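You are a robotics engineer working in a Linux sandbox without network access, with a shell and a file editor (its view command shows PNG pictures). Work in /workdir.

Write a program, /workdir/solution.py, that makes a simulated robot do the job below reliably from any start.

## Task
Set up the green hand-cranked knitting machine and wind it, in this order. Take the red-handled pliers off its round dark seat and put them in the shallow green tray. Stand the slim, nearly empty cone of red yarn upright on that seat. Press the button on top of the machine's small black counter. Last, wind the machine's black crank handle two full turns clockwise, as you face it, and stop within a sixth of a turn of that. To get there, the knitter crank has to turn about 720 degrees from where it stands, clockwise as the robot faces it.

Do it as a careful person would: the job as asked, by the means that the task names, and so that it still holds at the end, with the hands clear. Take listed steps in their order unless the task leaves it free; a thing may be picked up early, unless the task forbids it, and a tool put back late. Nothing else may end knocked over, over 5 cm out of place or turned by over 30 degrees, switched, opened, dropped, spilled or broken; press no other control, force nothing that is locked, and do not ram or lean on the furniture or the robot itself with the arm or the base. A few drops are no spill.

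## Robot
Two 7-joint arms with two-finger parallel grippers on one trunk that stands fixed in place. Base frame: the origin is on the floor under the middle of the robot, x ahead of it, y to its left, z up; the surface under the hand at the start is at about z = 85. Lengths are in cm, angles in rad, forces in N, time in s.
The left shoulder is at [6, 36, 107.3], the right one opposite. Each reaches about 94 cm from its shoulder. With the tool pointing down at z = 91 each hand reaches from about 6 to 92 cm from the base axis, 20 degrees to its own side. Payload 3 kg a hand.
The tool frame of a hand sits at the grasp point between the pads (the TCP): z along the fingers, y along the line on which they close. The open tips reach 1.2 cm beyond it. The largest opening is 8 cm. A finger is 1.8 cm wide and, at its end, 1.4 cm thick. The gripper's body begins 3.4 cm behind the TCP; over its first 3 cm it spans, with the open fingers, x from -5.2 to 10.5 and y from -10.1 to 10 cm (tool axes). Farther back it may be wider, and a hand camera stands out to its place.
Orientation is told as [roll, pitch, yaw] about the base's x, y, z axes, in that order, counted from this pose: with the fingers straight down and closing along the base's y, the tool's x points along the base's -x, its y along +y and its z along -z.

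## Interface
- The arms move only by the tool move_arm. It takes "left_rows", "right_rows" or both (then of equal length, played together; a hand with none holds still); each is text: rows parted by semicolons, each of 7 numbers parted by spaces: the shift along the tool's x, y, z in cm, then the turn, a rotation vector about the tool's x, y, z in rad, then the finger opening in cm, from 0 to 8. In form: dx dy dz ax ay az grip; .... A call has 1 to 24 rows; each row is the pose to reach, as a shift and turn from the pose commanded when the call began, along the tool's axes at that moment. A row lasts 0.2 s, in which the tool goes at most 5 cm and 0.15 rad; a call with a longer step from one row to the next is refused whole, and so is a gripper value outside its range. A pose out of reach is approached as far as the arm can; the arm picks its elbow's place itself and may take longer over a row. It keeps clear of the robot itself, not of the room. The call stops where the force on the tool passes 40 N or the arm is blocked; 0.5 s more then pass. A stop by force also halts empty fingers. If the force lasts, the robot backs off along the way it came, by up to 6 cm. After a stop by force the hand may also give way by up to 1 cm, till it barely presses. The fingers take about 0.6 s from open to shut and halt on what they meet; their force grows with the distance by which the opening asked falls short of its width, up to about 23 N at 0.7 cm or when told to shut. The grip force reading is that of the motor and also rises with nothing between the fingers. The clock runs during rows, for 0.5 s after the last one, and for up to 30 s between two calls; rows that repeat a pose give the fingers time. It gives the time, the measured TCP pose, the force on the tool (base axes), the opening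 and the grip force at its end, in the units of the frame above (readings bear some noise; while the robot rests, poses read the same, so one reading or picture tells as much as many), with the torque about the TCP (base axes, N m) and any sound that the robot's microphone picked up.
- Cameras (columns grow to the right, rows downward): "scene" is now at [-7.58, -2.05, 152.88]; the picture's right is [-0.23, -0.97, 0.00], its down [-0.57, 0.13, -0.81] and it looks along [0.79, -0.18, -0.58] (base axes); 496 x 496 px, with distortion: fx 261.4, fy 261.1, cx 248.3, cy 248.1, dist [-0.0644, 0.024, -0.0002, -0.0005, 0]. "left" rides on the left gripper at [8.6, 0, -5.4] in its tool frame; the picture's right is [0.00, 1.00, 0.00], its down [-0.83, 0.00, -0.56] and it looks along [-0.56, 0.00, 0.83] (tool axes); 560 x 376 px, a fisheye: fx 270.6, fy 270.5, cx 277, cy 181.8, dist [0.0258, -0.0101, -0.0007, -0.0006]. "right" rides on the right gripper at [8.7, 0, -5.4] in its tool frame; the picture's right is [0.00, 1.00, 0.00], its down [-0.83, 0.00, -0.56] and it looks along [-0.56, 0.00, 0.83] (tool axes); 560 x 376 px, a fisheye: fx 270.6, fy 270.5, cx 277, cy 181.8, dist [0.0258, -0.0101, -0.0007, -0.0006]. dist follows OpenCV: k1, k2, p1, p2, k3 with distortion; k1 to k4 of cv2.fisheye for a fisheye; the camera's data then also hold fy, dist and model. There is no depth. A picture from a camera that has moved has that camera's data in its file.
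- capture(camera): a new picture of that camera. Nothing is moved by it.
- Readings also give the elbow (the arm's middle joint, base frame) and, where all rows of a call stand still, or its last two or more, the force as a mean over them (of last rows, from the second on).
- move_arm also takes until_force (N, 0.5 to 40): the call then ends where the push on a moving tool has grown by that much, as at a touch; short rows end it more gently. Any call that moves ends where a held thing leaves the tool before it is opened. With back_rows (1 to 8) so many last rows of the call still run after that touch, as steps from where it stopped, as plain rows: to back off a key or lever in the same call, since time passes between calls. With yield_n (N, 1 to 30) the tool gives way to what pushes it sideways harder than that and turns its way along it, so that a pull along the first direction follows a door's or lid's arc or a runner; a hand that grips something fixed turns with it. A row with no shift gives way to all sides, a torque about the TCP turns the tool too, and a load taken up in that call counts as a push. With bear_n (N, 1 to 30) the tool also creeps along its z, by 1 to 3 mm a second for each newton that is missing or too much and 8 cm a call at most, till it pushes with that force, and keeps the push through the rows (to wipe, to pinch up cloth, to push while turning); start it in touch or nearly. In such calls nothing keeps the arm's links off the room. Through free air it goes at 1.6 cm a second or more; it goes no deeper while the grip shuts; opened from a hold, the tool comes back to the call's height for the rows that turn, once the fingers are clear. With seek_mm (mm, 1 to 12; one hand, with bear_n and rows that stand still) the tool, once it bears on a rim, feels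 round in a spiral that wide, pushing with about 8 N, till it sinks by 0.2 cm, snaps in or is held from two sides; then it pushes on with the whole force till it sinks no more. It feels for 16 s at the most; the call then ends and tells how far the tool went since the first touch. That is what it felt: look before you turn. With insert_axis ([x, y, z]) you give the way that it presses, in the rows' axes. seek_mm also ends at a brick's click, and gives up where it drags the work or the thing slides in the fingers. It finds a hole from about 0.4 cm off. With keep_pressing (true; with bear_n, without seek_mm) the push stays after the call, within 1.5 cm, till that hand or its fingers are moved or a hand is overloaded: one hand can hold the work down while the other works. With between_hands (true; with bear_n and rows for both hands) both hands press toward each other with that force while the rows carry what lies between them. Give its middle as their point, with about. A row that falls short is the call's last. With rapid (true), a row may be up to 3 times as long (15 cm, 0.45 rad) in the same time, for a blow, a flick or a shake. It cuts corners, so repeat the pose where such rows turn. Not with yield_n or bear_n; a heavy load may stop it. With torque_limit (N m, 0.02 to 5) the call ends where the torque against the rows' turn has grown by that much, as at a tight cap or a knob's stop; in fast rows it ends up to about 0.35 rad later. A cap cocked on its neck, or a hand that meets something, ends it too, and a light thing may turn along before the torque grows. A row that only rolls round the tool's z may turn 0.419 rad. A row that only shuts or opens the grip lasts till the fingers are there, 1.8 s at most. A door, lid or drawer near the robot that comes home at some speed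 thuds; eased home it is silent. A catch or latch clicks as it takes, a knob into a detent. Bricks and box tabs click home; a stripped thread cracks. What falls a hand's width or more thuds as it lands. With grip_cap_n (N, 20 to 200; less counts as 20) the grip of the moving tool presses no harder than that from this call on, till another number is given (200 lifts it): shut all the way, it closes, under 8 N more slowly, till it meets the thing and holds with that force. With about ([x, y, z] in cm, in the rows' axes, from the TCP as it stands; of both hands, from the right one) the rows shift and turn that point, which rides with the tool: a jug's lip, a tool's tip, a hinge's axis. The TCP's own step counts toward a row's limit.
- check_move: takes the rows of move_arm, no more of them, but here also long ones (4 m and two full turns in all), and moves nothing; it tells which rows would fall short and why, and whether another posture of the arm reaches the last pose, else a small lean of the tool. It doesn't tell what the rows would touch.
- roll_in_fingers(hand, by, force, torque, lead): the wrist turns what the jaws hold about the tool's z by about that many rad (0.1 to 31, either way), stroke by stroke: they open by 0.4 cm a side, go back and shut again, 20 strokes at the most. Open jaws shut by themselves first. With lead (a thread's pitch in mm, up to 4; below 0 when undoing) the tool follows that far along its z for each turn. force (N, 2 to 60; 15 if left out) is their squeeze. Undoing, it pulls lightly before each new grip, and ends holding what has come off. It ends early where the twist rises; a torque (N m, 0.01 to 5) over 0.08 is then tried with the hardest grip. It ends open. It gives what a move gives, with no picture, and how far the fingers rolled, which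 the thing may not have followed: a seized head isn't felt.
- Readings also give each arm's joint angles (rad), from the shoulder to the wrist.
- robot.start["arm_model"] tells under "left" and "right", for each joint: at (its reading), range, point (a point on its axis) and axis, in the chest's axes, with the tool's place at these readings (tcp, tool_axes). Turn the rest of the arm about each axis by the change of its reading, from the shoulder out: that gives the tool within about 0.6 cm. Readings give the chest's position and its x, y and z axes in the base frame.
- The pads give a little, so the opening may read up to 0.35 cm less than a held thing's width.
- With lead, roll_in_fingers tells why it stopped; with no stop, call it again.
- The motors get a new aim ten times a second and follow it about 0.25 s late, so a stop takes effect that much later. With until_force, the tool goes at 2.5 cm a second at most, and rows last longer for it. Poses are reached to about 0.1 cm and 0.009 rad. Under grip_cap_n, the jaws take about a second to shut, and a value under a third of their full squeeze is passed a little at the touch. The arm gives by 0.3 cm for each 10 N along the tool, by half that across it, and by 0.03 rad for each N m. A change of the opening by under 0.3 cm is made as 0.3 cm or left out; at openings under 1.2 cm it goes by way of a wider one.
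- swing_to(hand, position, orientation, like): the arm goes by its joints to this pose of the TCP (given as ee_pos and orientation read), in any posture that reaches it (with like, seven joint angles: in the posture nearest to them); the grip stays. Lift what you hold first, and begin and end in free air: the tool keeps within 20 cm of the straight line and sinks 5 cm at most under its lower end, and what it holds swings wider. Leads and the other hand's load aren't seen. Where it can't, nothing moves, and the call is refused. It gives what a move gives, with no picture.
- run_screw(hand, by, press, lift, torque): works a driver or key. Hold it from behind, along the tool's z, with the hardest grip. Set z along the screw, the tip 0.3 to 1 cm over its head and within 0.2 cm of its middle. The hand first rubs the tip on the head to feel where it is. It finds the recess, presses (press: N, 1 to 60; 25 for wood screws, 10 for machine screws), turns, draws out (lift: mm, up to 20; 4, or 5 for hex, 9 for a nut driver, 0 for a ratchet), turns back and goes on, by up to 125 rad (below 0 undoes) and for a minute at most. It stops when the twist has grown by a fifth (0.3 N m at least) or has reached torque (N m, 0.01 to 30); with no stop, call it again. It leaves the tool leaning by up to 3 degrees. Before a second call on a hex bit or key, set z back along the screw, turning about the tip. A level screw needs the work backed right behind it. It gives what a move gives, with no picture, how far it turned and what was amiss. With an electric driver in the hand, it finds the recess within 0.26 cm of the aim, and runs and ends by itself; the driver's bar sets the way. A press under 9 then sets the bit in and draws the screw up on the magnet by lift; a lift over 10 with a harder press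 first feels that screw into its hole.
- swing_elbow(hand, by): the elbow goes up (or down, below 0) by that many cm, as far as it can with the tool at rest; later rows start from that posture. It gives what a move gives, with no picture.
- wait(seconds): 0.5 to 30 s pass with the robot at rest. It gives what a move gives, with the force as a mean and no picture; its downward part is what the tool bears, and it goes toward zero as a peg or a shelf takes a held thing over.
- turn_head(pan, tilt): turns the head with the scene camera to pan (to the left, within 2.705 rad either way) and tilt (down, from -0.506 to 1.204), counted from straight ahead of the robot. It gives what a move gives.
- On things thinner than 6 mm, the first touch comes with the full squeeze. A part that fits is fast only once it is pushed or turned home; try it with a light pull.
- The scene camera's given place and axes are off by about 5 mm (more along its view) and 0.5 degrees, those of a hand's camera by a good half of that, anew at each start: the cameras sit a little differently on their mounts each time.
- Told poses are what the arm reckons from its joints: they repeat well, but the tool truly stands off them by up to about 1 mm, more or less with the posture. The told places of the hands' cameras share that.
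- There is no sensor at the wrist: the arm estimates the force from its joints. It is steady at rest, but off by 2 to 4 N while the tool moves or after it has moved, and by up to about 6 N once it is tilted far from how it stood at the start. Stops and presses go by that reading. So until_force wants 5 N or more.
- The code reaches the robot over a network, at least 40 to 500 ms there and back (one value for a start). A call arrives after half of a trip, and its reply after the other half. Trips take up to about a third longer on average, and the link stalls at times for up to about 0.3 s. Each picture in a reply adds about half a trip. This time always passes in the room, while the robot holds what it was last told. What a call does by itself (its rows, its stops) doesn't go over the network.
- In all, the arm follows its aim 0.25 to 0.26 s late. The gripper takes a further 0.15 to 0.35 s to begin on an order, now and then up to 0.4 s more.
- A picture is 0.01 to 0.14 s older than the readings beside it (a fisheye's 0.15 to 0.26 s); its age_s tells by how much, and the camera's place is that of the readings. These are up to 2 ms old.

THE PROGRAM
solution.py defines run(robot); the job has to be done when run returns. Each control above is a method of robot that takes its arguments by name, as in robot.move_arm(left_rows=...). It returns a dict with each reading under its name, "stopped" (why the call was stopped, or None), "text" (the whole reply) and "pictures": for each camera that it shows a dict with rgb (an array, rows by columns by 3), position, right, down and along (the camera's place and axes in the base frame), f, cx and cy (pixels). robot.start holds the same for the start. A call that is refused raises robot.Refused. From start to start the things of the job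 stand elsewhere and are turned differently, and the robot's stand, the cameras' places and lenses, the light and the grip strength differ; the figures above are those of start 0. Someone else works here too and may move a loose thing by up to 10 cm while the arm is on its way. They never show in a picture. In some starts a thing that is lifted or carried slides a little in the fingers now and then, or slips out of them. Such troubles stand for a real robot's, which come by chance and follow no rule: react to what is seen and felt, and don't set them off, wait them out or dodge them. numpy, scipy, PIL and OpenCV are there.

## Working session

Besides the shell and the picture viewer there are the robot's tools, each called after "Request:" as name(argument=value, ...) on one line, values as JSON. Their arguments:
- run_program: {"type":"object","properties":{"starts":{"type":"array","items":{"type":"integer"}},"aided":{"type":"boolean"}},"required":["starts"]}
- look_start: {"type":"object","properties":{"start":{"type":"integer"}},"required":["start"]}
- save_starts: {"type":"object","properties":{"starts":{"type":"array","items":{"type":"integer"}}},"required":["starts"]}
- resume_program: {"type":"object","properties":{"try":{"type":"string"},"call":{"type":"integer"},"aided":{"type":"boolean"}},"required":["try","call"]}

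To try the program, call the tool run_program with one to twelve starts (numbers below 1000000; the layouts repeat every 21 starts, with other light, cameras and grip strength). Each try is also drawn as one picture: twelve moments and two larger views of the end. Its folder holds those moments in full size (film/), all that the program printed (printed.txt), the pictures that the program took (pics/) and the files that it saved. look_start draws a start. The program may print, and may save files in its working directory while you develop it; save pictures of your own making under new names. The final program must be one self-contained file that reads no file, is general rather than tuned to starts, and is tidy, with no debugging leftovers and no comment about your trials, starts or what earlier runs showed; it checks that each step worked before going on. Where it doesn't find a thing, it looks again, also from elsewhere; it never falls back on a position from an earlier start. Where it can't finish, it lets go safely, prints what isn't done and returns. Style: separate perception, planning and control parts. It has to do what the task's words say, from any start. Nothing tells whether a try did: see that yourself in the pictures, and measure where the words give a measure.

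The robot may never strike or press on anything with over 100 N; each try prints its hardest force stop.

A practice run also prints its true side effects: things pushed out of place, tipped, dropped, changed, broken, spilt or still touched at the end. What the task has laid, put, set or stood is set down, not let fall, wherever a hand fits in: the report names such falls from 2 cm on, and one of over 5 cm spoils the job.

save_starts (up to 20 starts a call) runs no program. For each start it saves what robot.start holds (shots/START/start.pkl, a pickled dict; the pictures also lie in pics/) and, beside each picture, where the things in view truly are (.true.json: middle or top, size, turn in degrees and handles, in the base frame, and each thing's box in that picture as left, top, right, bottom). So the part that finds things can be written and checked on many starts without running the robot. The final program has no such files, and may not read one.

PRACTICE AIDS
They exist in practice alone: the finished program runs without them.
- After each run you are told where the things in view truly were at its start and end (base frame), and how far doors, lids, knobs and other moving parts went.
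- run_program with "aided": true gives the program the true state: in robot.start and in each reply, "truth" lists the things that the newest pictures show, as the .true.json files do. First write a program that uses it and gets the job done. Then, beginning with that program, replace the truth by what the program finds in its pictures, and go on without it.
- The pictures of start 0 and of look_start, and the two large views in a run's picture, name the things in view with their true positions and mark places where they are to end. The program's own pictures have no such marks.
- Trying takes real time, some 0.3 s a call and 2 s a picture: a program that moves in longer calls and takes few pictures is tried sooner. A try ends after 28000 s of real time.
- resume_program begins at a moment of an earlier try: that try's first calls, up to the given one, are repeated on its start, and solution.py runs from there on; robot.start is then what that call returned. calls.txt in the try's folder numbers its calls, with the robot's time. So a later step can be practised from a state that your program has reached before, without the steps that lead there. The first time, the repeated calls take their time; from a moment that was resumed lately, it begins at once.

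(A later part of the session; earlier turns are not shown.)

```bash
cd /workdir && cat src/b_percept.py
```

```text
# =============================================================================
# Perception: colour classes, and shape models fitted to their silhouettes
# =============================================================================

def ramp(value, no, yes):
    return np.clip((value - no) / (yes - no), 0, 1)


def likeness(rgb, colour):
    """How much each pixel looks like a colour class, from 0 to 1."""
    r, g, b = np.moveaxis(rgb.astype(np.float32) + 4, -1, 0)
    high, low = np.maximum(np.maximum(r, g), b), np.minimum(np.minimum(r, g), b)
    if colour == "enamel":
        terms = ramp(r / g, 0.92, 0.76), ramp(b / g, 1.02, 0.92), ramp(b / g, 0.45, 0.58), ramp(g, 35, 60)
    elif colour == "tray":
        terms = ramp(r / g, 0.75, 0.5), ramp(b / g, 0.72, 0.6), ramp(g, 25, 45)
    elif colour == "yarn":
        terms = ramp(g / r, 0.5, 0.2), ramp(b / r, 0.5, 0.3), ramp(r, 35, 60)
    elif colour == "red":
        terms = ramp(g / r, 0.72, 0.48), ramp((g - b) / r, 0.22, 0.13), ramp(r, 35, 60)
    elif colour == "grip":
        terms = likeness(rgb, "red"), ramp(g / r, 0.1, 0.17)
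    elif colour == "steel":
        terms = ramp(low / high, 0.74, 0.86), 0.45 + 0.55 * ramp(high, 85, 135)
    elif colour == "seat":
        terms = (ramp(low / high, 0.72, 0.86),)
    elif colour == "grey":
        terms = (ramp(low / high - high / 770, 0.56, 0.66),)
    elif colour == "black":
        terms = ramp(high, 105, 65), ramp(high - low, 36, 20)
    elif colour == "orange":
        terms = ramp(g / r, 0.7, 0.62), ramp(g / r, 0.3, 0.4), ramp(b / r, 0.38, 0.28), ramp(r, 90, 130)
    else:
        raise ValueError(colour)
    return np.minimum.reduce(terms)


class View:
    """A picture with its camera; for a hand's camera also the tool's pose and opening."""

    def __init__(self, picture, tool=None, gap=8.0):
        self.rgb, self.tool, self.gap = np.ascontiguousarray(picture["rgb"]), tool, gap
        self.camera = Pose(picture["position"],
                           axes_from(np.array(picture["along"]), np.array(picture["right"])))
        self.focal = np.array([picture["f"], picture.get("fy", picture["f"])])
        self.centre = np.array([picture["cx"], picture["cy"]])
        self.dist = np.array(picture["dist"], float)
        self.fisheye = picture["model"] == "fisheye"

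    def pixels(self, points):
        """Where points show in the picture, and whether they can be seen there."""
        x, y, z = np.moveaxis(self.camera.local(points), -1, 0)
        off_axis = np.arctan2(np.hypot(x, y), z)
        if self.fisheye:
            scale = np.polyval([*self.dist[3::-1], 1], off_axis ** 2) * off_axis / (np.hypot(x, y) + 1e-9)
            u, v = x * scale, y * scale
        else:
            k1, k2, p1, p2, k3 = self.dist
            x, y = x / np.maximum(z, 1e-3), y / np.maximum(z, 1e-3)
            r2 = np.minimum(x * x + y * y, 9)
            scale = 1 + r2 * (k1 + r2 * (k2 + r2 * k3))
            u = x * scale + 2 * p1 * x * y + p2 * (r2 + 2 * x * x)
            v = y * scale + 2 * p2 * x * y + p1 * (r2 + 2 * y * y)
        uv = np.stack([u, v], -1) * self.focal + self.centre
        seen = (off_axis < 1.0) & (uv > 1).all(-1) & (uv < np.array(self.rgb.shape[1::-1]) - 2).all(-1)
        if self.tool is not None:
            seen &= ~self._behind_hand(points)
        return uv, seen

    def shows(self, points):
        """Whether most of some points can be seen."""
        return self.pixels(points)[1].mean() > 0.6

    def _behind_hand(self, points):
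        """Whether the own fingers or gripper body cover the way to these points."""
        eye = self.tool.local(self.camera.p)
        ray = self.tool.local(points) - eye
        covered = np.zeros(ray.shape[:-1], bool)
        for face in (2.3, 1.1, 0.0, -1.1):
            reach = (face - eye[0]) / np.minimum(ray[..., 0], -1e-6)
            y, z = np.abs(eye[1] + reach * ray[..., 1]), eye[2] + reach * ray[..., 2]
            covered |= (z < -3.1) & (y < 11)
            if face < 2:
                out = y - self.gap / 2
                covered |= (z < 1.5) & (out > -0.3) & (out < 1.5 + 0.5 * np.maximum(-z, 0))
        return covered

    def sample(self, points):
        """The picture's colours at a grid of points, and which of them are seen."""
        uv, seen = self.pixels(points)
        uv = np.clip(uv, -10, 5000).astype(np.float32)
        return cv2.remap(self.rgb, uv[..., 0], uv[..., 1], cv2.INTER_LINEAR), seen

    def blobs(self, colour, height, least, join=0.0, hidden=()):
        """Patches of a colour as they would lie at a height, largest first, each as its points."""
        cell = 0.5
        xs, ys = np.meshgrid(np.arange(15, 125, cell), np.arange(-95, 105, cell), indexing="ij")
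        grid = np.stack([xs, ys, np.full_like(xs, height)], -1)
        rgb, seen = self.sample(grid)
        mask = ((likeness(rgb, colour) > 0.5) & seen).astype(np.uint8)
        for solid in hidden:
            rays = solid - self.camera.p
            shade = self.camera.p + rays * (height - self.camera.p[2]) / np.minimum(rays[:, 2:], -0.5)
            corners = ((shade[:, 1::-1] - grid[0, 0, 1::-1]) / cell).astype(np.int32)
            cv2.fillConvexPoly(mask, cv2.convexHull(corners), 0)
        if join:
            lumps = cv2.dilate(mask, np.ones((int(join / cell),) * 2, np.uint8))
        else:
            lumps = mask = cv2.morphologyEx(mask, cv2.MORPH_OPEN, np.ones((5, 5), np.uint8))
        count, labels = cv2.connectedComponents(lumps)
        patches = [grid[(labels == i) & (mask > 0)] for i in range(1, count)]
        return sorted((p for p in patches if len(p) * cell ** 2 >= least), key=len, reverse=True)


class Window:
    """The surroundings of a point, redrawn as a distortion-free picture to paint models into.

    Nothing is known of what lies behind the hidden solids, or behind pixels of the covering colours.
    """

    def __init__(self, view, middle, radius, size=220, hidden=(), covering=()):
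        way = middle - view.camera.p
        self.camera = Pose(view.camera.p, axes_from(way, view.camera.R[:, 0]))
        half_angle = np.arcsin(min(radius / np.linalg.norm(way), 0.85))
        self.size, self.focal = size, size / 2 / np.tan(half_angle)
        u, v = (np.indices((size, size))[::-1] - size / 2) / self.focal
        self.rgb, self.seen = view.sample(self.camera(np.stack([u, v, np.ones_like(u)], -1)))
        self.seen &= self.paint([(solid, None) for solid in hidden])[0] == 0
        for colour in covering:
            cover = cv2.morphologyEx((likeness(self.rgb, colour) > 0.5).astype(np.uint8), cv2.MORPH_OPEN, np.ones((3, 3)))
            self.seen &= cv2.dilate(cover, np.ones((3, 3))) == 0
        self._votes = {}

    def paint(self, parts):
        """An image of colour numbers, from 1, and those colours; later parts cover earlier ones."""
        image, colours = np.zeros((self.size, self.size), np.uint8), list(dict.fromkeys(c for _, c in parts))
        for points, colour in parts:
            local = self.camera.local(points)
            uv = local[:, :2] / np.maximum(local[:, 2:], 1.0) * self.focal + self.size / 2
            hull = cv2.convexHull(np.round(uv * 16).astype(np.int32))
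            cv2.fillConvexPoly(image, hull, colours.index(colour) + 1, shift=4)
        return image, colours

    def votes(self, colour):
        """Per pixel: 1 for this colour, -1 against it, 0 where nothing is known."""
        if colour not in self._votes:
            votes = np.zeros(self.seen.shape) if colour is None else 2 * likeness(self.rgb, colour) - 1
            self._votes[colour] = (votes * self.seen).astype(np.float32)
        return self._votes[colour]

    def score(self, parts):
        image, colours = self.paint(parts)
        return sum(self.votes(colour)[image == number].sum() for number, colour in enumerate(colours, 1))

    def agreement(self, parts, colour):
        """Overlap over union of model and picture for one colour, and the share of the model seen."""
        image, colours = self.paint(parts)
        model, shown = image == colours.index(colour) + 1, self.votes(colour) > 0
        near = cv2.dilate(model.astype(np.uint8), np.ones((self.size // 8,) * 2, np.uint8)) > 0
        union = ((model & self.seen) | (shown & near)).sum()
        return (model & shown).sum() / max(union, 1), (model & self.seen).sum() / max(model.sum(), 1)


def climb(score, start, steps, halvings=5):
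    """Pattern search for the values that maximise a score."""
    best, steps = np.array(start, float), np.array(steps, float)
    top = score(best)
    for _ in range(halvings):
        for _ in range(12):
            before = best
            for move in np.vstack([np.diag(steps), -np.diag(steps)]):
                if move.any() and (value := score(best + move)) > top:
                    best, top = best + move, value
            if best is before:
                break
            if (value := score(2 * best - before)) > top:
                best, top = 2 * best - before, value
        steps = steps / 2
    return best, top


def placed(pose, parts):
    return [(pose(points), colour) for points, colour in parts]


def maximise(score, guesses, steps, tries=4):
    """The values that score highest, searched from the best of some guesses."""
    guesses = sorted(guesses, key=score, reverse=True)[:tries]
    rough = max((climb(score, guess, steps, 2) for guess in guesses), key=lambda found: found[1])
    return climb(score, rough[0], np.array(steps) / 2)[0]


def fit(window, parts, pose_of, guesses, steps, tries=4):
    """The pose at which a rigid model best matches a window."""
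    return pose_of(*maximise(lambda values: window.score(placed(pose_of(*values), parts)), guesses, steps, tries))


def convincing(window, pose, parts, colour, overlap, share=0.35):
    found, seen = window.agreement(placed(pose, parts), colour)
    return found > overlap and seen > share


def pliers_half_parts(side):
    ball = rings([(-0.9, 0.45), (-0.5, 0.87), (0, 1), (0.5, 0.87), (0.9, 0.45)], count=8)
    knots = [ball * r + (x, side * y, z) for x, y, z, r in PLIERS_HANDLE]
    jaw = np.array([(x, -side * y, z) for x, w in PLIERS_HEAD for y in (0, w) for z in (-0.4, 0.4)])
    return [(jaw, "steel")] + [(np.vstack(pair), "red") for pair in zip(knots, knots[1:])]


def pliers_parts(spread):
    return [part for side, parts in PLIERS_HALVES.items() for part in placed(pliers_half(side, spread), parts)]


COUNTER_PARTS = [(box(*COUNTER), "black")]
MACHINE_PARTS = [(box(*PLATE), "enamel"),
                 (rings([(PLATE[1][2], SEAT_RADIUS), (SEAT_TOP, SEAT_RADIUS)]), "seat"), *COUNTER_PARTS]
TRAY_PARTS = [(np.vstack([box((*-np.array(TRAY_OUTER), TRAY_RIM - 0.6), (*TRAY_OUTER, TRAY_RIM)),
                          box((*(-0.5 - np.array(TRAY_INNER)), 0), (*(0.5 + np.array(TRAY_INNER)), 0))]), "tray")]
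CONE_PARTS = [(rings(CONE_YARN), "yarn"), (rings(CONE_TUBE), None), (rings(CONE_FOOT), None)]
PLIERS_HALVES = {side: pliers_half_parts(side) for side in (1, -1)}


def cone_cover(cone):
    """What the cone hides, with a margin; nothing if its place is unknown."""
    return [] if cone is None else [cone(rings([(-0.5, 4.8), (CONE_HEIGHT + 0.7, 3.2)]))]


def pliers_cover(pliers):
    if pliers is None:
        return []
    return [pliers(box((2.5, -1.7, -0.7), (9.2, 1.7, 0.7))), pliers(box((-9.4, -3.2, -1.0), (2.5, 3.2, 1.0)))]


def head_cover(machine):
    """What the machine's head, legs and crank hide."""
    sweep = [handle_point(a, x) for a in np.arange(0, 6.3, 0.5) for x in (HANDLE_END - 1, HANDLE_ROOT)]
    return [machine(rings([(1.6, 11.5), (24, 13), (36, 9)], HEAD_AXIS)), machine(np.array(sweep))]


def find_machine(view):
    """The machine's pose from a picture that shows most of its base plate, or None."""
    for patch in view.blobs("enamel", BENCH_Z + PLATE[1][2], 300, join=3)[:2]:
        middle = np.median(patch, axis=0)
        window = Window(view, middle, 55, size=130)
        guesses = [(middle[0] + dx, middle[1] + dy, yaw)
                   for dx in range(-24, 9, 4) for dy in range(4, 33, 4) for yaw in (-0.4, -0.2, 0, 0.2, 0.4)]
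        rough = fit(window, MACHINE_PARTS, lambda x, y, yaw: Pose.flat(x, y, BENCH_Z, yaw), guesses, (2, 2, 0.06))
        if machine := refine_machine(view, rough):
            return machine
    return None


def refine_machine(view, guess, hidden=()):
    """The machine's pose near a guess, from its plate, seat and counter, or None."""
    window = Window(view, guess((0, -14, 2)), 34, size=340, hidden=[*head_cover(guess), *hidden])
    machine = fit(window, MACHINE_PARTS, lambda x, y, yaw: Pose.flat(x, y, guess.p[2], yaw),
                  [(*guess.p[:2], guess.yaw)], (0.8, 0.8, 0.02))
    return machine if convincing(window, machine, MACHINE_PARTS, "enamel", 0.65, 0.15) else None


def find_button(view, machine):
    """The top of the button, from the counter's outline, or None."""
    window = Window(view, machine(BUTTON - 2 * Z), 8)
    pose = fit(window, COUNTER_PARTS, lambda x, y: machine.moved((x, y, 0)), [(0, 0)], (0.4, 0.4))
    good = convincing(window, pose, COUNTER_PARTS, "black", 0.6, 0.7) and pose.distance(machine) < 1.5
    return pose(BUTTON) if good else None


def find_crank(view, machine):
    """The crank's angle, clockwise from the bottom, or None."""
    rod = rings([(HANDLE_END, HANDLE_RADIUS), (HANDLE_ROOT, 0.9 * HANDLE_RADIUS)])[:, ::-1]
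    window = Window(view, machine(((HANDLE_END + HANDLE_ROOT) / 2, *CRANK_AXIS)), 11,
                    hidden=[machine(box(np.array(COUNTER[0]) - 0.5, np.array(COUNTER[1]) + (0.5, 0.5, 1.3)))])

    def pose_of(angle):
        return machine * Pose(handle_point(angle, 0))

    handle = fit(window, [(rod, "black")], pose_of, np.arange(0, 6.28, 0.07)[:, None], (0.04,))
    return crank_angle(machine.local(handle.p)) if convincing(window, handle, [(rod, "black")], "black", 0.45) else None


def find_tray(view, guess=None):
    """The tray's pose, or None; with a guess, only near that. Things may cover much of it."""
    if guess is not None:
        searches = [(guess.p + TRAY_RIM * Z, [(*guess.p[:2], guess.yaw)])]
    else:
        middles = [np.median(patch, axis=0) for patch in view.blobs("tray", BENCH_Z + TRAY_RIM, 40, join=6)[:3]]
        searches = [(m, list(itertools.product(m[0] + np.arange(-6, 7, 3), m[1] + np.arange(-6, 7, 3),
                                               np.arange(0, 3.1, 0.26)))) for m in middles]
    for middle, guesses in searches:
        window = Window(view, middle, 19, size=300, covering=("red", "grey", "black"))
        tray = fit(window, TRAY_PARTS, lambda x, y, yaw: Pose.flat(x, y, BENCH_Z, yaw), guesses, (1.5, 1.5, 0.1), 16)
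        if convincing(window, tray, TRAY_PARTS, "tray", 0.86, 0.25):
            return tray
    return None


@dataclass
class Sighting:
    """The pliers' pose and spread as fitted to a window."""
    window: Window
    pose: Pose
    spread: float

    def convinces(self, overlap):
        return convincing(self.window, self.pose, pliers_parts(self.spread), "red", overlap, 0.5)

    def agrees(self, other):
        return self.pose.distance(other.pose) < 4 and self.pose.angle(other.pose) < 0.5

    def parallax(self, other):
        return np.linalg.norm(unit(self.window.camera.p - self.pose.p) - unit(other.window.camera.p - self.pose.p))


def find_pliers(view, machine, tray=None, cone=None, guess=None):
    """A sighting of the pliers, taken to lie level, or None. They are looked for near a guess first."""
    hidden = cone_cover(cone)
    if guess is not None:
        window = Window(view, guess(-X), 12, size=320, hidden=hidden)
        found = fit_level_pliers(window, machine, tray, guess(-3.5 * X), [guess.yaw])
        if found.pose.distance(guess) < 1.5 and found.convinces(0.66):
            return found
    for patch in view.blobs("grip", machine.p[2] + 2, 4, join=4, hidden=hidden)[:6]:
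        if np.ptp(patch, axis=0).max() > 24:
            continue
        level = surface_under(patch.mean(0), machine, tray) + PLIERS_RISE
        ray = patch.mean(0) - view.camera.p
        middle = view.camera.p + ray * (level - view.camera.p[2]) / ray[2]
        window = Window(view, middle, 15, size=320, hidden=hidden)
        found = fit_level_pliers(window, machine, tray, middle, np.arange(0, 6.28, 0.2))
        if found.convinces(0.4):
            return found
    return None


def track_pliers(view, pose, spread, cone=None):
    """A sighting of pliers that lie nearly as they were seen before, or None."""
    found = shift_pliers(Window(view, pose(-X), 12, size=320, hidden=cone_cover(cone)), pose, [(0, 0, 0, spread)])
    return found if found.pose.distance(pose) < 1.5 and found.convinces(0.6) else None


def shift_pliers(window, pose, guesses):
    """Fit the pliers at a given height and lean. A guess is a shift in x and y, a turn and the spread."""
    def pose_of(x, y, yaw):
        return Pose(pose(-3.5 * X) + (x, y, 0), turn(2, yaw) @ pose.R) * Pose(3.5 * X)

    def score(values):
        return window.score(placed(pose_of(*values[:3]), pliers_parts(abs(values[3]))))

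    *values, spread = maximise(score, guesses, (0.8, 0.8, 0.1, 0.08), 6)
    return Sighting(window, pose_of(*values), abs(spread))


def fit_level_pliers(window, machine, tray, handles, yaws):
    """Pliers that lie on the bench, plate, seat or tray, with their handles' middle near a point."""
    def laid(pose, support):
        return pose.moved((surface_under(support, machine, tray) + PLIERS_RISE - pose.p[2]) * Z)

    rough = shift_pliers(window, laid(Pose(handles + 3.5 * X), handles),
                         [(0, 0, yaw, spread) for yaw in yaws for spread in (0, 0.2, 0.4)])
    return shift_pliers(window, laid(rough.pose, rough.pose(X)), [(0, 0, 0, rough.spread)])


def surely_level(sighting, machine):
    """Whether pliers lie well on the machine's plate, where nothing can prop them up."""
    outline = machine.local(sighting.pose(np.vstack([points for points, _ in pliers_parts(sighting.spread)])))
    on_plate = all(surface_under(sighting.pose(x * X), machine) > machine.p[2] for x in (-2, 4))
    by_counter = (np.abs(outline - BUTTON)[:, :2] < (3, 4.5)).all(1).any()
    return on_plate and not by_counter and sighting.convinces(0.66)


def fit_leaning_pliers(sightings, machine, tray):
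    """From level sightings made from different places, the pliers as they truly lie, level or propped up."""
    level, windows = sightings[0], [sighting.window for sighting in sightings]
    handles = level.pose * Pose(-3.5 * X)

    def pose_of(values):
        return handles * Pose(values[:3], rotation(values[3:6])) * Pose(3.5 * X)

    def score(values):
        pose = pose_of(values)
        parts, ends = placed(pose, pliers_parts(abs(values[6]))), pose([(-8, -2, 0), (-8, 2, 0), (0, 0, 0), (8, 0, 0)])
        sunk = np.maximum(surface_under(ends, machine, tray) + 0.1 - ends[:, 2], 0).sum()
        return sum(window.score(parts) for window in windows) - 1000 * sunk

    rising = unit(handles.local(level.window.camera.p))
    guesses = [(*rise * rising, roll, pitch, 0, level.spread) for rise in (0, 1.2, 2.4, 3.6)
               for roll in (0, -0.4, 0.4, -0.9, 0.9) for pitch in (0, -0.25, 0.25)]
    values = maximise(score, guesses, (0.6, 0.6, 0.6, 0.15, 0.08, 0.06, 0.06), 8)
    if values[2] < 0.9 and abs(values[3]) < 0.22 and abs(values[4]) < 0.09:
        return level
    return Sighting(level.window, pose_of(values), abs(values[6]))


def cone_parts(window, cone):
    """The yarn, and over it the bare end of the tube that faces the camera."""
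    yarn, top, foot = CONE_PARTS
    eye = cone.local(window.camera.p)[2]
    return [yarn, top] if eye > CONE_TUBE[0][0] else [yarn, foot] if eye < CONE_YARN[0][0] else [yarn]


def cone_score(window, cone):
    return window.score(placed(cone, cone_parts(window, cone)))


def fit_cone(window, pose_of, guesses, steps):
    return pose_of(*maximise(lambda values: cone_score(window, pose_of(*values)), guesses, steps))


def convincing_cone(window, cone, overlap, share):
    return convincing(window, cone, cone_parts(window, cone), "yarn", overlap, share)


def find_cone(view, machine, guess=None):
    """The pose of the cone, standing or lying, or None. A fallen one is looked for near its guess first."""
    standing, lying = partial(standing_cone, machine=machine), partial(lying_cone, machine=machine)
    if guess is not None and not upright(guess):
        middle = guess(CONE_BALANCE * Z)
        window = Window(view, middle, 13)
        cone = fit_cone(window, lying, [(*middle[:2], bearing(guess.R[:, 2]))], (0.8, 0.8, 0.08))
        if cone.distance(guess) < 3 and convincing_cone(window, cone, 0.8, 0.3):
            return cone
    for patch in view.blobs("yarn", machine.p[2] + 5, 30)[:4]:
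        ray = np.median(patch, axis=0) - view.camera.p
        spots = [view.camera.p + ray * (z - view.camera.p[2]) / ray[2] for z in machine.p[2] + np.array([4, 6, 9, 12])]
        if machine.local(spots[2])[1] > NEIGHBOUR_Y:
            continue
        window = Window(view, spots[2], 17)
        cone = fit_cone(window, standing, [spot[:2] for spot in spots], (1.5, 1.5))
        if not convincing_cone(window, cone, 0.88, 0.35):
            guesses = [(*spots[0][:2], yaw) for yaw in np.arange(0, 6.28, 0.3)]
            cone = max(cone, fit_cone(window, lying, guesses, (1.5, 1.5, 0.15)), key=partial(cone_score, window))
        if convincing_cone(window, cone, 0.7, 0.5):
            return cone
    return None


def find_held_cone(view, guess):
    """The pose of the cone between the fingers, where it may have slid or tipped from a guess, or None.

    It is told from the outline of the tube's dark bore within its light rim.
    """
    top, across = guess * Pose(CONE_HEIGHT * Z), view.tool.R[:, 1]
    if not view.shows(top.p[None]):
        return None
    sight = axes_from(top.p - view.camera.p, across)

    def top_of(x, y, z, tip):
        return Pose(top.p + sight @ (x, y, z), rotation(tip * across) @ top.R)

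    def contrast(values, offsets=(0.04, 0.08, 0.13)):
        circles = rings([(0, CONE_BORE + side * offset) for side in (-1, 1) for offset in offsets], count=40)
        bore, rim = view.sample(top_of(*values)(circles).reshape(2, -1, 3))[0].sum(-1) + 10.0
        return np.clip(np.log(rim / bore), -0.3, 1.0).mean()

    lever, axis = top.distance(view.tool), top.R[:, 2]
    guesses = [(*(ahead * np.cross(across, axis) + aside * across + (length - lever) * axis) @ sight,
                np.arctan2(ahead, length))
               for ahead in np.arange(-2.5, 2.6, 0.25) for aside in (-0.3, 0, 0.3) for length in np.arange(1, 7, 0.25)]
    guesses = sorted(guesses, key=partial(contrast, offsets=(0.2,)))[-12:]
    values = maximise(contrast, guesses, (0.12, 0.12, 0.4, 0.08), 12)
    return top_of(*values) * Pose(-CONE_HEIGHT * Z) if contrast(values) > 0.3 else None


def find_winder(view):
    """The point of the bench under the orange winder that stands beside the machine, or None."""
    patches = view.blobs("orange", BENCH_Z + 9, 60, join=3)
    return np.array([*patches[0].mean(0)[:2], BENCH_Z]) if patches else None
```

```bash
cd /workdir && sed -n 1,340p src/c_plan.py
```

```text
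# =============================================================================
# Planning: arm kinematics, clearances, and the moves of each step
# =============================================================================

@dataclass
class Scene:
    """What is known of the bench."""
    machine: Pose = None
    tray: Pose = None
    cone: Pose = None
    pliers: Pose = None
    spread: float = 0.0  # of the pliers' handles
    winder: np.ndarray = None
    crank: float = 0.0


UPPER_ARM, FOREARM, WRIST = np.array([(8.25, 0, 31.6), (-8.25, 0, 38.4), (-8.8, 0, 20.7)])
PARKED = np.array([-0.55, -0.7, 0.0, 2.2, 0.0, 1.64, 0.0])
JOINT_COST = np.array([1.0, 1.0, 0.8, 0.7, 0.6, 0.5, 0.25])
CAMERA_PLACE = np.array([8.6, 0.0, -5.4])
FINGER_REACH, OPEN = 1.2, 8.0

# Spheres that cover the arm, by link and in its axes, and the gripper, in the tool's axes.
LINK_SPHERES = {
    2: np.vstack([beads((0, 0, 10), (0, 0, 22), 2, 7.0), beads((8.25, -5, 31.6), (8.25, 5, 31.6), 2, 7.0)]),
    3: beads((-8.25, 0, 9), (-8.25, 0, 21), 3, 6.8),
    4: np.vstack([beads((0, y, -11), (0, y, 0), 3, 5.0) for y in (-7.5, 7.5)] + [(0, 0, 0, 6.0)]),
}
HAND_SPHERES = np.vstack(
    [beads((x, -9.2, -4.3), (x, 9.2, -4.3), 9, 0.9) for x in (-1.2, 1.2)]
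    + [beads((0, -8, z), (0, 8, z), 6, 2.4) for z in (-6.0, -9.5)]
    + [beads((0, -6.5, -12.3), (0, 6.5, -12.3), 2, 2.6), beads((0, 0, -13), (0, 0, -25), 4, 5.0),
       beads((-4.8, -1.1, -4.9), (-4.8, 1.1, -4.9), 3, 0.6), (-4.0, 0, -6.8, 1.8),
       (9.0, 0, -6.4, 2.1), (5.5, 0, -8.0, 1.6)])


def finger_spheres(gap):
    shape = [(x, y, 0.85, 0.35) for x in (-0.55, 0.55) for y in (0.35, 1.05)]
    shape += [(0, 0.9, -0.6, 0.9), (0, 1.5, -2.4, 1.1)]
    return np.array([(x, side * (gap / 2 + y), z, r) for x, y, z, r in shape for side in (-1, 1)])


def carried(spheres, places, axes):
    """Spheres given in a moving frame, at each of its places and axes."""
    centres = places[..., None, :] + spheres[:, :3] @ np.swapaxes(axes, -1, -2)
    return np.concatenate([centres, np.broadcast_to(spheres[:, 3:], centres.shape[:-1] + (1,))], -1)


def along(path, spheres):
    return carried(spheres, np.array([pose.p for pose in path]), np.array([pose.R for pose in path]))


def gap_between(these, those):
    return (cdist(these[:, :3], those[:, :3]) - these[:, 3:] - those[:, 3]).min()


def line(start, end, step=2.5, turn_step=0.11):
    """Evenly spaced poses after start, up to end."""
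    twist = rotvec(start.R.T @ end.R)
    count = int(max(1, np.ceil(start.distance(end) / step), np.ceil(np.linalg.norm(twist) / turn_step)))
    return [Pose(start.p + t * (end.p - start.p), start.R @ rotation(t * twist))
            for t in np.arange(1, count + 1) / count]


class Arm:
    """Kinematics of one arm; joint angles may come as arrays of postures."""

    def __init__(self, hand, model, chest):
        self.hand, self.sign = hand, np.sign(model["axis"][0][2])
        self.shoulder = np.array(chest) + model["point"][0]
        self.low, self.high = np.array(model["range"]).T

    def links(self, q):
        """Place and axes of each link; the last is the tool."""
        place, axes, links = np.broadcast_to(self.shoulder, q.shape[:-1] + (3,)), np.eye(3), []
        for joint, offset in enumerate((None, None, None, UPPER_ARM, FOREARM, None, WRIST)):
            if offset is not None:
                place = place + axes @ offset
            axes = axes @ (turn(1, q[..., joint]) if joint % 2 else turn(2, self.sign * q[..., joint]))
            links.append((place, axes))
        return links

    def tool(self, q):
        return Pose(*self.links(q)[-1])

    def spheres(self, q, extra=None):
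        """Spheres that cover the arm, and those given in the tool's axes."""
        links = self.links(q)
        parts = [carried(spheres, *links[i]) for i, spheres in LINK_SPHERES.items()]
        return np.concatenate(parts + ([] if extra is None else [carried(extra, *links[-1])]), -2)

    def slack(self, q):
        """How far the nearest joint is from its limit, or the elbow from being stretched."""
        return np.minimum(np.minimum(q - self.low, self.high - q).min(-1), q[..., 3] - 0.5)

    def postures(self, pose, spacing=0.06):
        """All postures that reach a pose, one set for each of a row of angles of the last joint."""
        q7 = np.arange(self.low[6], self.high[6], spacing)
        hand = pose.R @ turn(2, -self.sign * q7)
        reach = pose.p - hand @ WRIST - self.shoulder
        upper, fore = np.linalg.norm(UPPER_ARM), np.linalg.norm(FOREARM)
        bend = ((reach ** 2).sum(1) - upper ** 2 - fore ** 2) / (2 * upper * fore)
        q4 = np.arccos(UPPER_ARM @ FOREARM / upper / fore) + np.arccos(np.clip(bend, -1, 1))
        in_fore, in_hand = turn(1, -q4) @ UPPER_ARM + FOREARM, np.einsum("nji,nj->ni", hand, reach)
        pitch = in_fore[:, 2] / np.hypot(in_hand[:, 0], in_hand[:, 2])
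        found = []
        for wrist, flip in itertools.product((1, -1), repeat=2):
            q6 = wrist * np.arccos(np.clip(pitch, -1, 1)) - np.arctan2(in_hand[:, 0], in_hand[:, 2])
            roll = bearing(in_fore.T) - bearing(np.einsum("nij,nj->in", turn(1, q6), in_hand))
            m = hand @ turn(1, -q6) @ turn(2, -roll) @ turn(1, -q4)
            q = np.column_stack([self.sign * np.arctan2(flip * m[:, 1, 2], flip * m[:, 0, 2]),
                                 flip * np.arccos(np.clip(m[:, 2, 2], -1, 1)),
                                 self.sign * np.arctan2(flip * m[:, 2, 1], -flip * m[:, 2, 0]),
                                 q4, self.sign * roll, q6, q7])
            middle = (self.low + self.high) / 2
            q = wrap(q - middle) + middle
            found.append(q[(np.abs(bend) < 1) & (np.abs(pitch) < 1) & (self.slack(q) > 0.1)])
        return np.vstack(found)

    def follow(self, q, path):
        """The postures through which the arm goes along a path, and for which starts it keeps up."""
        trail, good = [q], np.ones(len(q), bool)
        for pose in path:
            for _ in range(3):
                links = self.links(q)
                place, axes = links[-1]
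                hinges = [m[..., 1] if i % 2 else self.sign * m[..., 2] for i, (_, m) in enumerate(links)]
                hinges, levers = np.stack(hinges, -1), np.stack([place - p for p, _ in links], -1)
                jacobian = np.concatenate([np.cross(hinges, levers, axis=1) / 100, hinges], 1)
                error = np.hstack([(pose.p - place) / 100, np.cross(axes, pose.R[None], axis=1).sum(-1) / 2])
                square = jacobian @ np.swapaxes(jacobian, 1, 2) + 1e-5 * np.eye(6)
                q = q + (np.swapaxes(jacobian, 1, 2) @ np.linalg.solve(square, error[..., None]))[..., 0]
            good &= (np.abs(error).max(1) < 0.003) & (self.slack(q) > 0.08) & (np.abs(q - trail[-1]).max(1) < 0.4)
            trail.append(q)
            if not good.any():
                break
        return np.array(trail), good


def aimed(heading, tilt, camera_over):
    """Tool axes tilted from straight down toward a heading, the fingers closing level."""
    return turn(2, heading) @ turn(1, -tilt) @ FINGERS_DOWN @ turn(2, np.pi * camera_over)


def resting(axes, point, level, gap=OPEN):
    """The tool pose whose open fingertips stand about a point, just above a surface."""
    tips = carried(finger_spheres(gap), np.zeros(3), axes)
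    x, y, _ = point - 0.7 * axes[:, 2]
    return Pose((x, y, level + 0.2 - (tips[:, 2] - tips[:, 3]).min()), axes)


@dataclass(frozen=True)
class Grip:
    """A way to take a thing. The poses are the tool's, in the thing's own axes."""
    reach: Pose        # where the open fingers go
    hold: Pose         # once they are shut, which may settle the thing between them
    opening: float     # to come with
    release: float     # opening that lets go
    width: float       # of what lies between the shut pads
    shape: np.ndarray  # spheres that cover the held thing, in its own axes

    @property
    def load(self):
        """The held thing's spheres in the tool's axes."""
        return np.column_stack([self.hold.local(self.shape[:, :3]), self.shape[:, 3]])


class Cargo:
    """A thing to be carried."""
    name: str
    heights: tuple  # over the seat, at which it may be carried
    leeway: float   # by which the hand may stop short of a grip

    def stations(self, tool):
        """The poses at which the hand stops to look on its way to a grip, far ones first."""
        raise NotImplementedError

    def approach(self, tool, step=2.0):
        stops = [*self.stations(tool), tool]
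        return stops[:1] + [pose for a, b in zip(stops, stops[1:]) for pose in line(a, b, step)]


class Pliers(Cargo):
    name, heights, leeway = "pliers", (5.0, 9.0, 20.0), 0.6
    HANDLES = np.array([(x, side * y, z) for x, y, z, _ in PLIERS_HANDLE for side in (1, -1)])
    # Where they can be gripped, best first: cost, x, and the halves that lie between the pads.
    SITES = ((0.0, 0.2, (1, -1)), (2.0, -2.0, (1, -1)), (4.0, -4.0, (1, -1)), (5.0, -3.0, (1,)), (5.0, -3.0, (-1,)))
    # Where they can be pinched to slide them: x, the most skew, the opening to come with.
    PINCHES = ((5.9, 0.95, OPEN), (4.6, 0.7, OPEN), (5.4, 0.25, 4.6), (-0.3, 0.4, OPEN), (-4.5, 0.35, OPEN), (-6.5, 0.38, OPEN))
    # What the fingers and the hand need beside them for the best grip.
    ELBOW_ROOM = np.array([(0, side * y, z, r) for y, z, r in ((4, 1.7, 0), (8.5, 8, 2.5)) for side in (1, -1)])

    def stations(self, tool):
        return [tool.backed(way).moved(way * Z) for way in (6.0, 2.0)]

    @staticmethod
    def section(x, side, spread):
        """The sphere that covers one half at some place along it."""
        if x > PLIERS_HEAD[0][0]:
            radius = np.interp(x, *zip(*PLIERS_HEAD)) / 2
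            y = -radius
        else:
            xs, ys, _, radii = np.array(PLIERS_HANDLE[::-1]).T
            y, radius = np.interp(x, xs, ys), np.interp(x, xs, radii)
        return np.array([*pliers_half(side, spread)((x, side * y, 0)), radius])

    def shape(self, spread):
        places = [*np.linspace(-8.05, 0.9, 10), *np.linspace(2.3, 8.2, 8)]
        return np.array([self.section(x, side, spread) for x in places for side in (1, -1)])

    def grips(self, scene):
        """(cost, grip) from above, across both halves, which shuts the pliers, or across one handle."""
        pliers = scene.pliers
        unrolled = turn(2, pliers.yaw) @ turn(1, -np.arcsin(pliers.R[2, 0]))
        for site_cost, x, sides in self.SITES:
            shuts = len(sides) == 2
            lying, held = (np.array([self.section(x, side, spread) for side in sides])
                           for spread in (scene.spread, 0.0 if shuts else scene.spread))
            span, width = (np.ptp(spheres[:, 1]) + 2 * spheres[0, 3] for spheres in (lying, held))
            site, contacts = held[:, :3].mean(0), pliers(lying[:, :3])
            frame = Pose((*contacts.mean(0)[:2], contacts[:, 2].min()), unrolled) * Pose(-site)
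            airy = contacts[:, 2].min() - surface_under(contacts.mean(0), scene.machine, scene.tray)
            depth, shape = np.clip(airy - 0.1, 0.5, 1.4), self.shape(0.0 if shuts else scene.spread)
            if pliers.R[2, 2] > 0.999:
                depth = PLIERS_RISE
            openings = [opening for opening in (span + 3.2, span + 1.3)[len(sides) == 1:] if opening < OPEN + 2]
            for opening, pitch, roll, over in itertools.product(
                    np.minimum(openings, OPEN), np.radians(np.arange(-36, 37, 6)),
                    np.radians([0, -4, 4]), (True, False)):
                hold = resting(turn(0, roll) @ aimed(0, pitch, over), site, -depth, opening)
                yield (site_cost + 2.5 * abs(pitch) + 20 * abs(roll) + 0.8 * (opening < span + 2),
                       Grip(pliers.inverse() * frame * hold, hold, opening, min(opening, width + 1.5), width, shape))

    def goals(self, scene, grip):
        """(cost, pose) on the tray's floor; the more room round them, the cheaper."""
        tips = along([grip.hold], finger_spheres(grip.release))[0]
        height = TRAY_FLOOR + max(PLIERS_RISE, 0.2 - (tips[:, 2] - tips[:, 3]).min())
        for yaw, half_turn in itertools.product(np.radians([0, -18, 18, -27, 27]), (0, np.pi)):
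            spheres = carried(grip.shape, np.zeros(3), turn(2, yaw + half_turn))
            low, high = (spheres[:, :2] - spheres[:, 3:]).min(0), (spheres[:, :2] + spheres[:, 3:]).max(0)
            spare = (TRAY_INNER - (high - low) / 2).min()
            if spare > 0.4:
                yield 4 * (1.3 - spare), scene.tray * Pose.flat(*(-(low + high) / 2), height, yaw + half_turn)

    def arrived(self, scene):
        in_tray = scene.tray.local(scene.pliers(self.shape(scene.spread)[:, :3]))
        return (np.abs(in_tray) < (*np.add(TRAY_INNER, 0.4), TRAY_RIM - 0.8)).all()


class Cone(Cargo):
    name, heights, leeway = "cone", (2.0, 4.0, 8.0, 14.0), 1.1
    # The tool's tilt from the cone's axis, and how far below the top it can grip at that tilt.
    SITES = ((1.45, 5.0), (1.3, 4.0), (1.1, 2.9), (0.85, 2.1), (1.66, 5.0))
    SHAPE = np.vstack([(0, 0, z, cone_radius(z) - 0.1) for z in (4, 6.5, 9, 11.5, 13.5)]
                      + [np.column_stack([rings([(z, r)], count=10), np.full(10, s)])
                         for z, r, s in ((0.8, 2.9, 0.8), (14.8, 1.8, 0.8), (16.9, 1.35, 0.5))])

    def stations(self, tool):
        sideways = np.hypot(*tool.R[:2, 2]) ** 2
        return [tool.backed(back).moved(up * sideways * Z) for back, up in ((10.0, 10.0), (6.5, 1.5))]

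    def grips(self, scene):
        """(cost, grip) on the upper yarn, as deep as the hand allows; a fallen cone is taken from above."""
        if upright(scene.cone):
            short, ways = 0.0, itertools.product(np.arange(0, 6.2, np.pi / 8), [True], [OPEN])
        else:
            short, ways = 0.4, itertools.product((0, -0.12, 0.12, -0.25, 0.25, -0.4, 0.4), (True, False), (OPEN, 7.0))
        for (tilt, depth), (heading, over, opening) in itertools.product(self.SITES, ways):
            tool = Pose((CONE_HEIGHT - depth) * Z, aimed(heading, tilt, over)).backed(short)
            yield (0.6 * (5 - depth) + 2 * max(tilt - 1.5, 0) + 3 * (not over),
                   Grip(tool, tool, opening, OPEN, 2 * cone_radius(CONE_HEIGHT - max(depth, 2.6)), self.SHAPE))

    def goals(self, scene, grip):
        for yaw in np.arange(0, 6.2, np.pi / 12):
            yield 0.0, scene.machine * Pose.flat(0, 0, SEAT_TOP, yaw)

    def arrived(self, scene):
        return upright(scene.cone) and np.hypot(*scene.machine.local(scene.cone.p)[:2]) < 2.2


PLIERS, CONE = Pliers(), Cone()


class Room:
    """Everything that one arm has to keep clear of, as boxes, upright drums, rods and spheres."""

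    def __init__(self, scene, other_arm, without=()):
        m = scene.machine
        self.floor = m.p[2]
        self.boxes = [(m, *PLATE), (m, *GEARBOX),
                      (m, np.array(COUNTER[0]) - 0.2, np.array(COUNTER[1]) + 0.2),
                      (m, (22, -80, 0), (60, 200, 10)),  # the bench's back rail
                      (m, (-45, NEIGHBOUR_Y + 4, 0), (60, 200, 26)), (m, (-18, NEIGHBOUR_Y, 0), (60, 200, 60))]
        self.drums = [(m((*HEAD_AXIS, 0)), *drum) for drum in HEAD_DRUMS] + [(m.p, 0, SEAT_TOP, SEAT_RADIUS)]
        self.rods = [(m(a), m(b), 1.5) for a, b in zip(MAST, MAST[1:])]
        self.bodies = [other_arm]
        if "button" not in without:
            self.drums.append((m(BUTTON * (1, 1, 0)), 0, BUTTON[2], 1.3))
        if "crank" not in without:
            root = m(handle_point(scene.crank, HANDLE_ROOT))
            self.rods += [(m(handle_point(scene.crank, HANDLE_END + 1)), root, 2.0),
                          (root, m((HANDLE_ROOT, *CRANK_AXIS)), 2.0)]
        if scene.winder is not None:
            self.drums.append((scene.winder, 0, 15, 10.5))
            self.rods.append((scene.winder + 7 * Z, scene.winder + m.R @ (-17, 0, 4), 3.0))
        if scene.tray is not None:
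            (a, b), (c, d) = np.array(TRAY_INNER) - 0.1, np.array(TRAY_OUTER) + 0.2
            self.boxes += [(scene.tray, (*low, 0), (*high, TRAY_RIM)) for low, high in
                           (((a, -d), (c, d)), ((-c, -d), (-a, d)), ((-c, b), (c, d)), ((-c, -d), (c, -b)))]
        for name, pose, shape in (("pliers", scene.pliers, PLIERS.shape(scene.spread)), ("cone", scene.cone, CONE.SHAPE)):
            if pose is not None and name not in without:
                self.bodies.append(carried(shape, pose.p, pose.R))

    def clearance(self, spheres):
        """The smallest gap between each set of spheres and the room."""
        shape, points = spheres.shape[:-1], spheres[..., :3].reshape(-1, 3)
        gap = points[:, 2] - self.floor

        def outside(*excess):
            return np.sqrt(sum(np.maximum(e, 0) ** 2 for e in excess)) + np.minimum(np.maximum.reduce(excess), 0)

        for pose, low, high in self.boxes:
            local = pose.local(points)
            gap = np.minimum(gap, outside(*np.maximum(low - local, local - high).T))
        for foot, low, high, radius in self.drums:
            x, y, z = (points - foot).T
            gap = np.minimum(gap, outside(np.hypot(x, y) - radius, np.maximum(low - z, z - high)))
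        for a, b, radius in self.rods:
            t = np.clip((points - a) @ (b - a) / ((b - a) @ (b - a)), 0, 1)
            gap = np.minimum(gap, np.linalg.norm(points - a - t[:, None] * (b - a), axis=1) - radius)
        for body in self.bodies:
            near = (np.abs(points - body[:, :3].mean(0)) < np.ptp(body[:, :3], axis=0) + 16).all(1)
            if near.any():
                gap[near] = np.minimum(gap[near], (cdist(points[near], body[:, :3]) - body[:, 3]).min(1))
        return (gap.reshape(shape) - spheres[..., 3]).min(-1)


class Planner:
    """Plans for one arm, from the posture it is in. Later attempts at a step vary their choices."""
```

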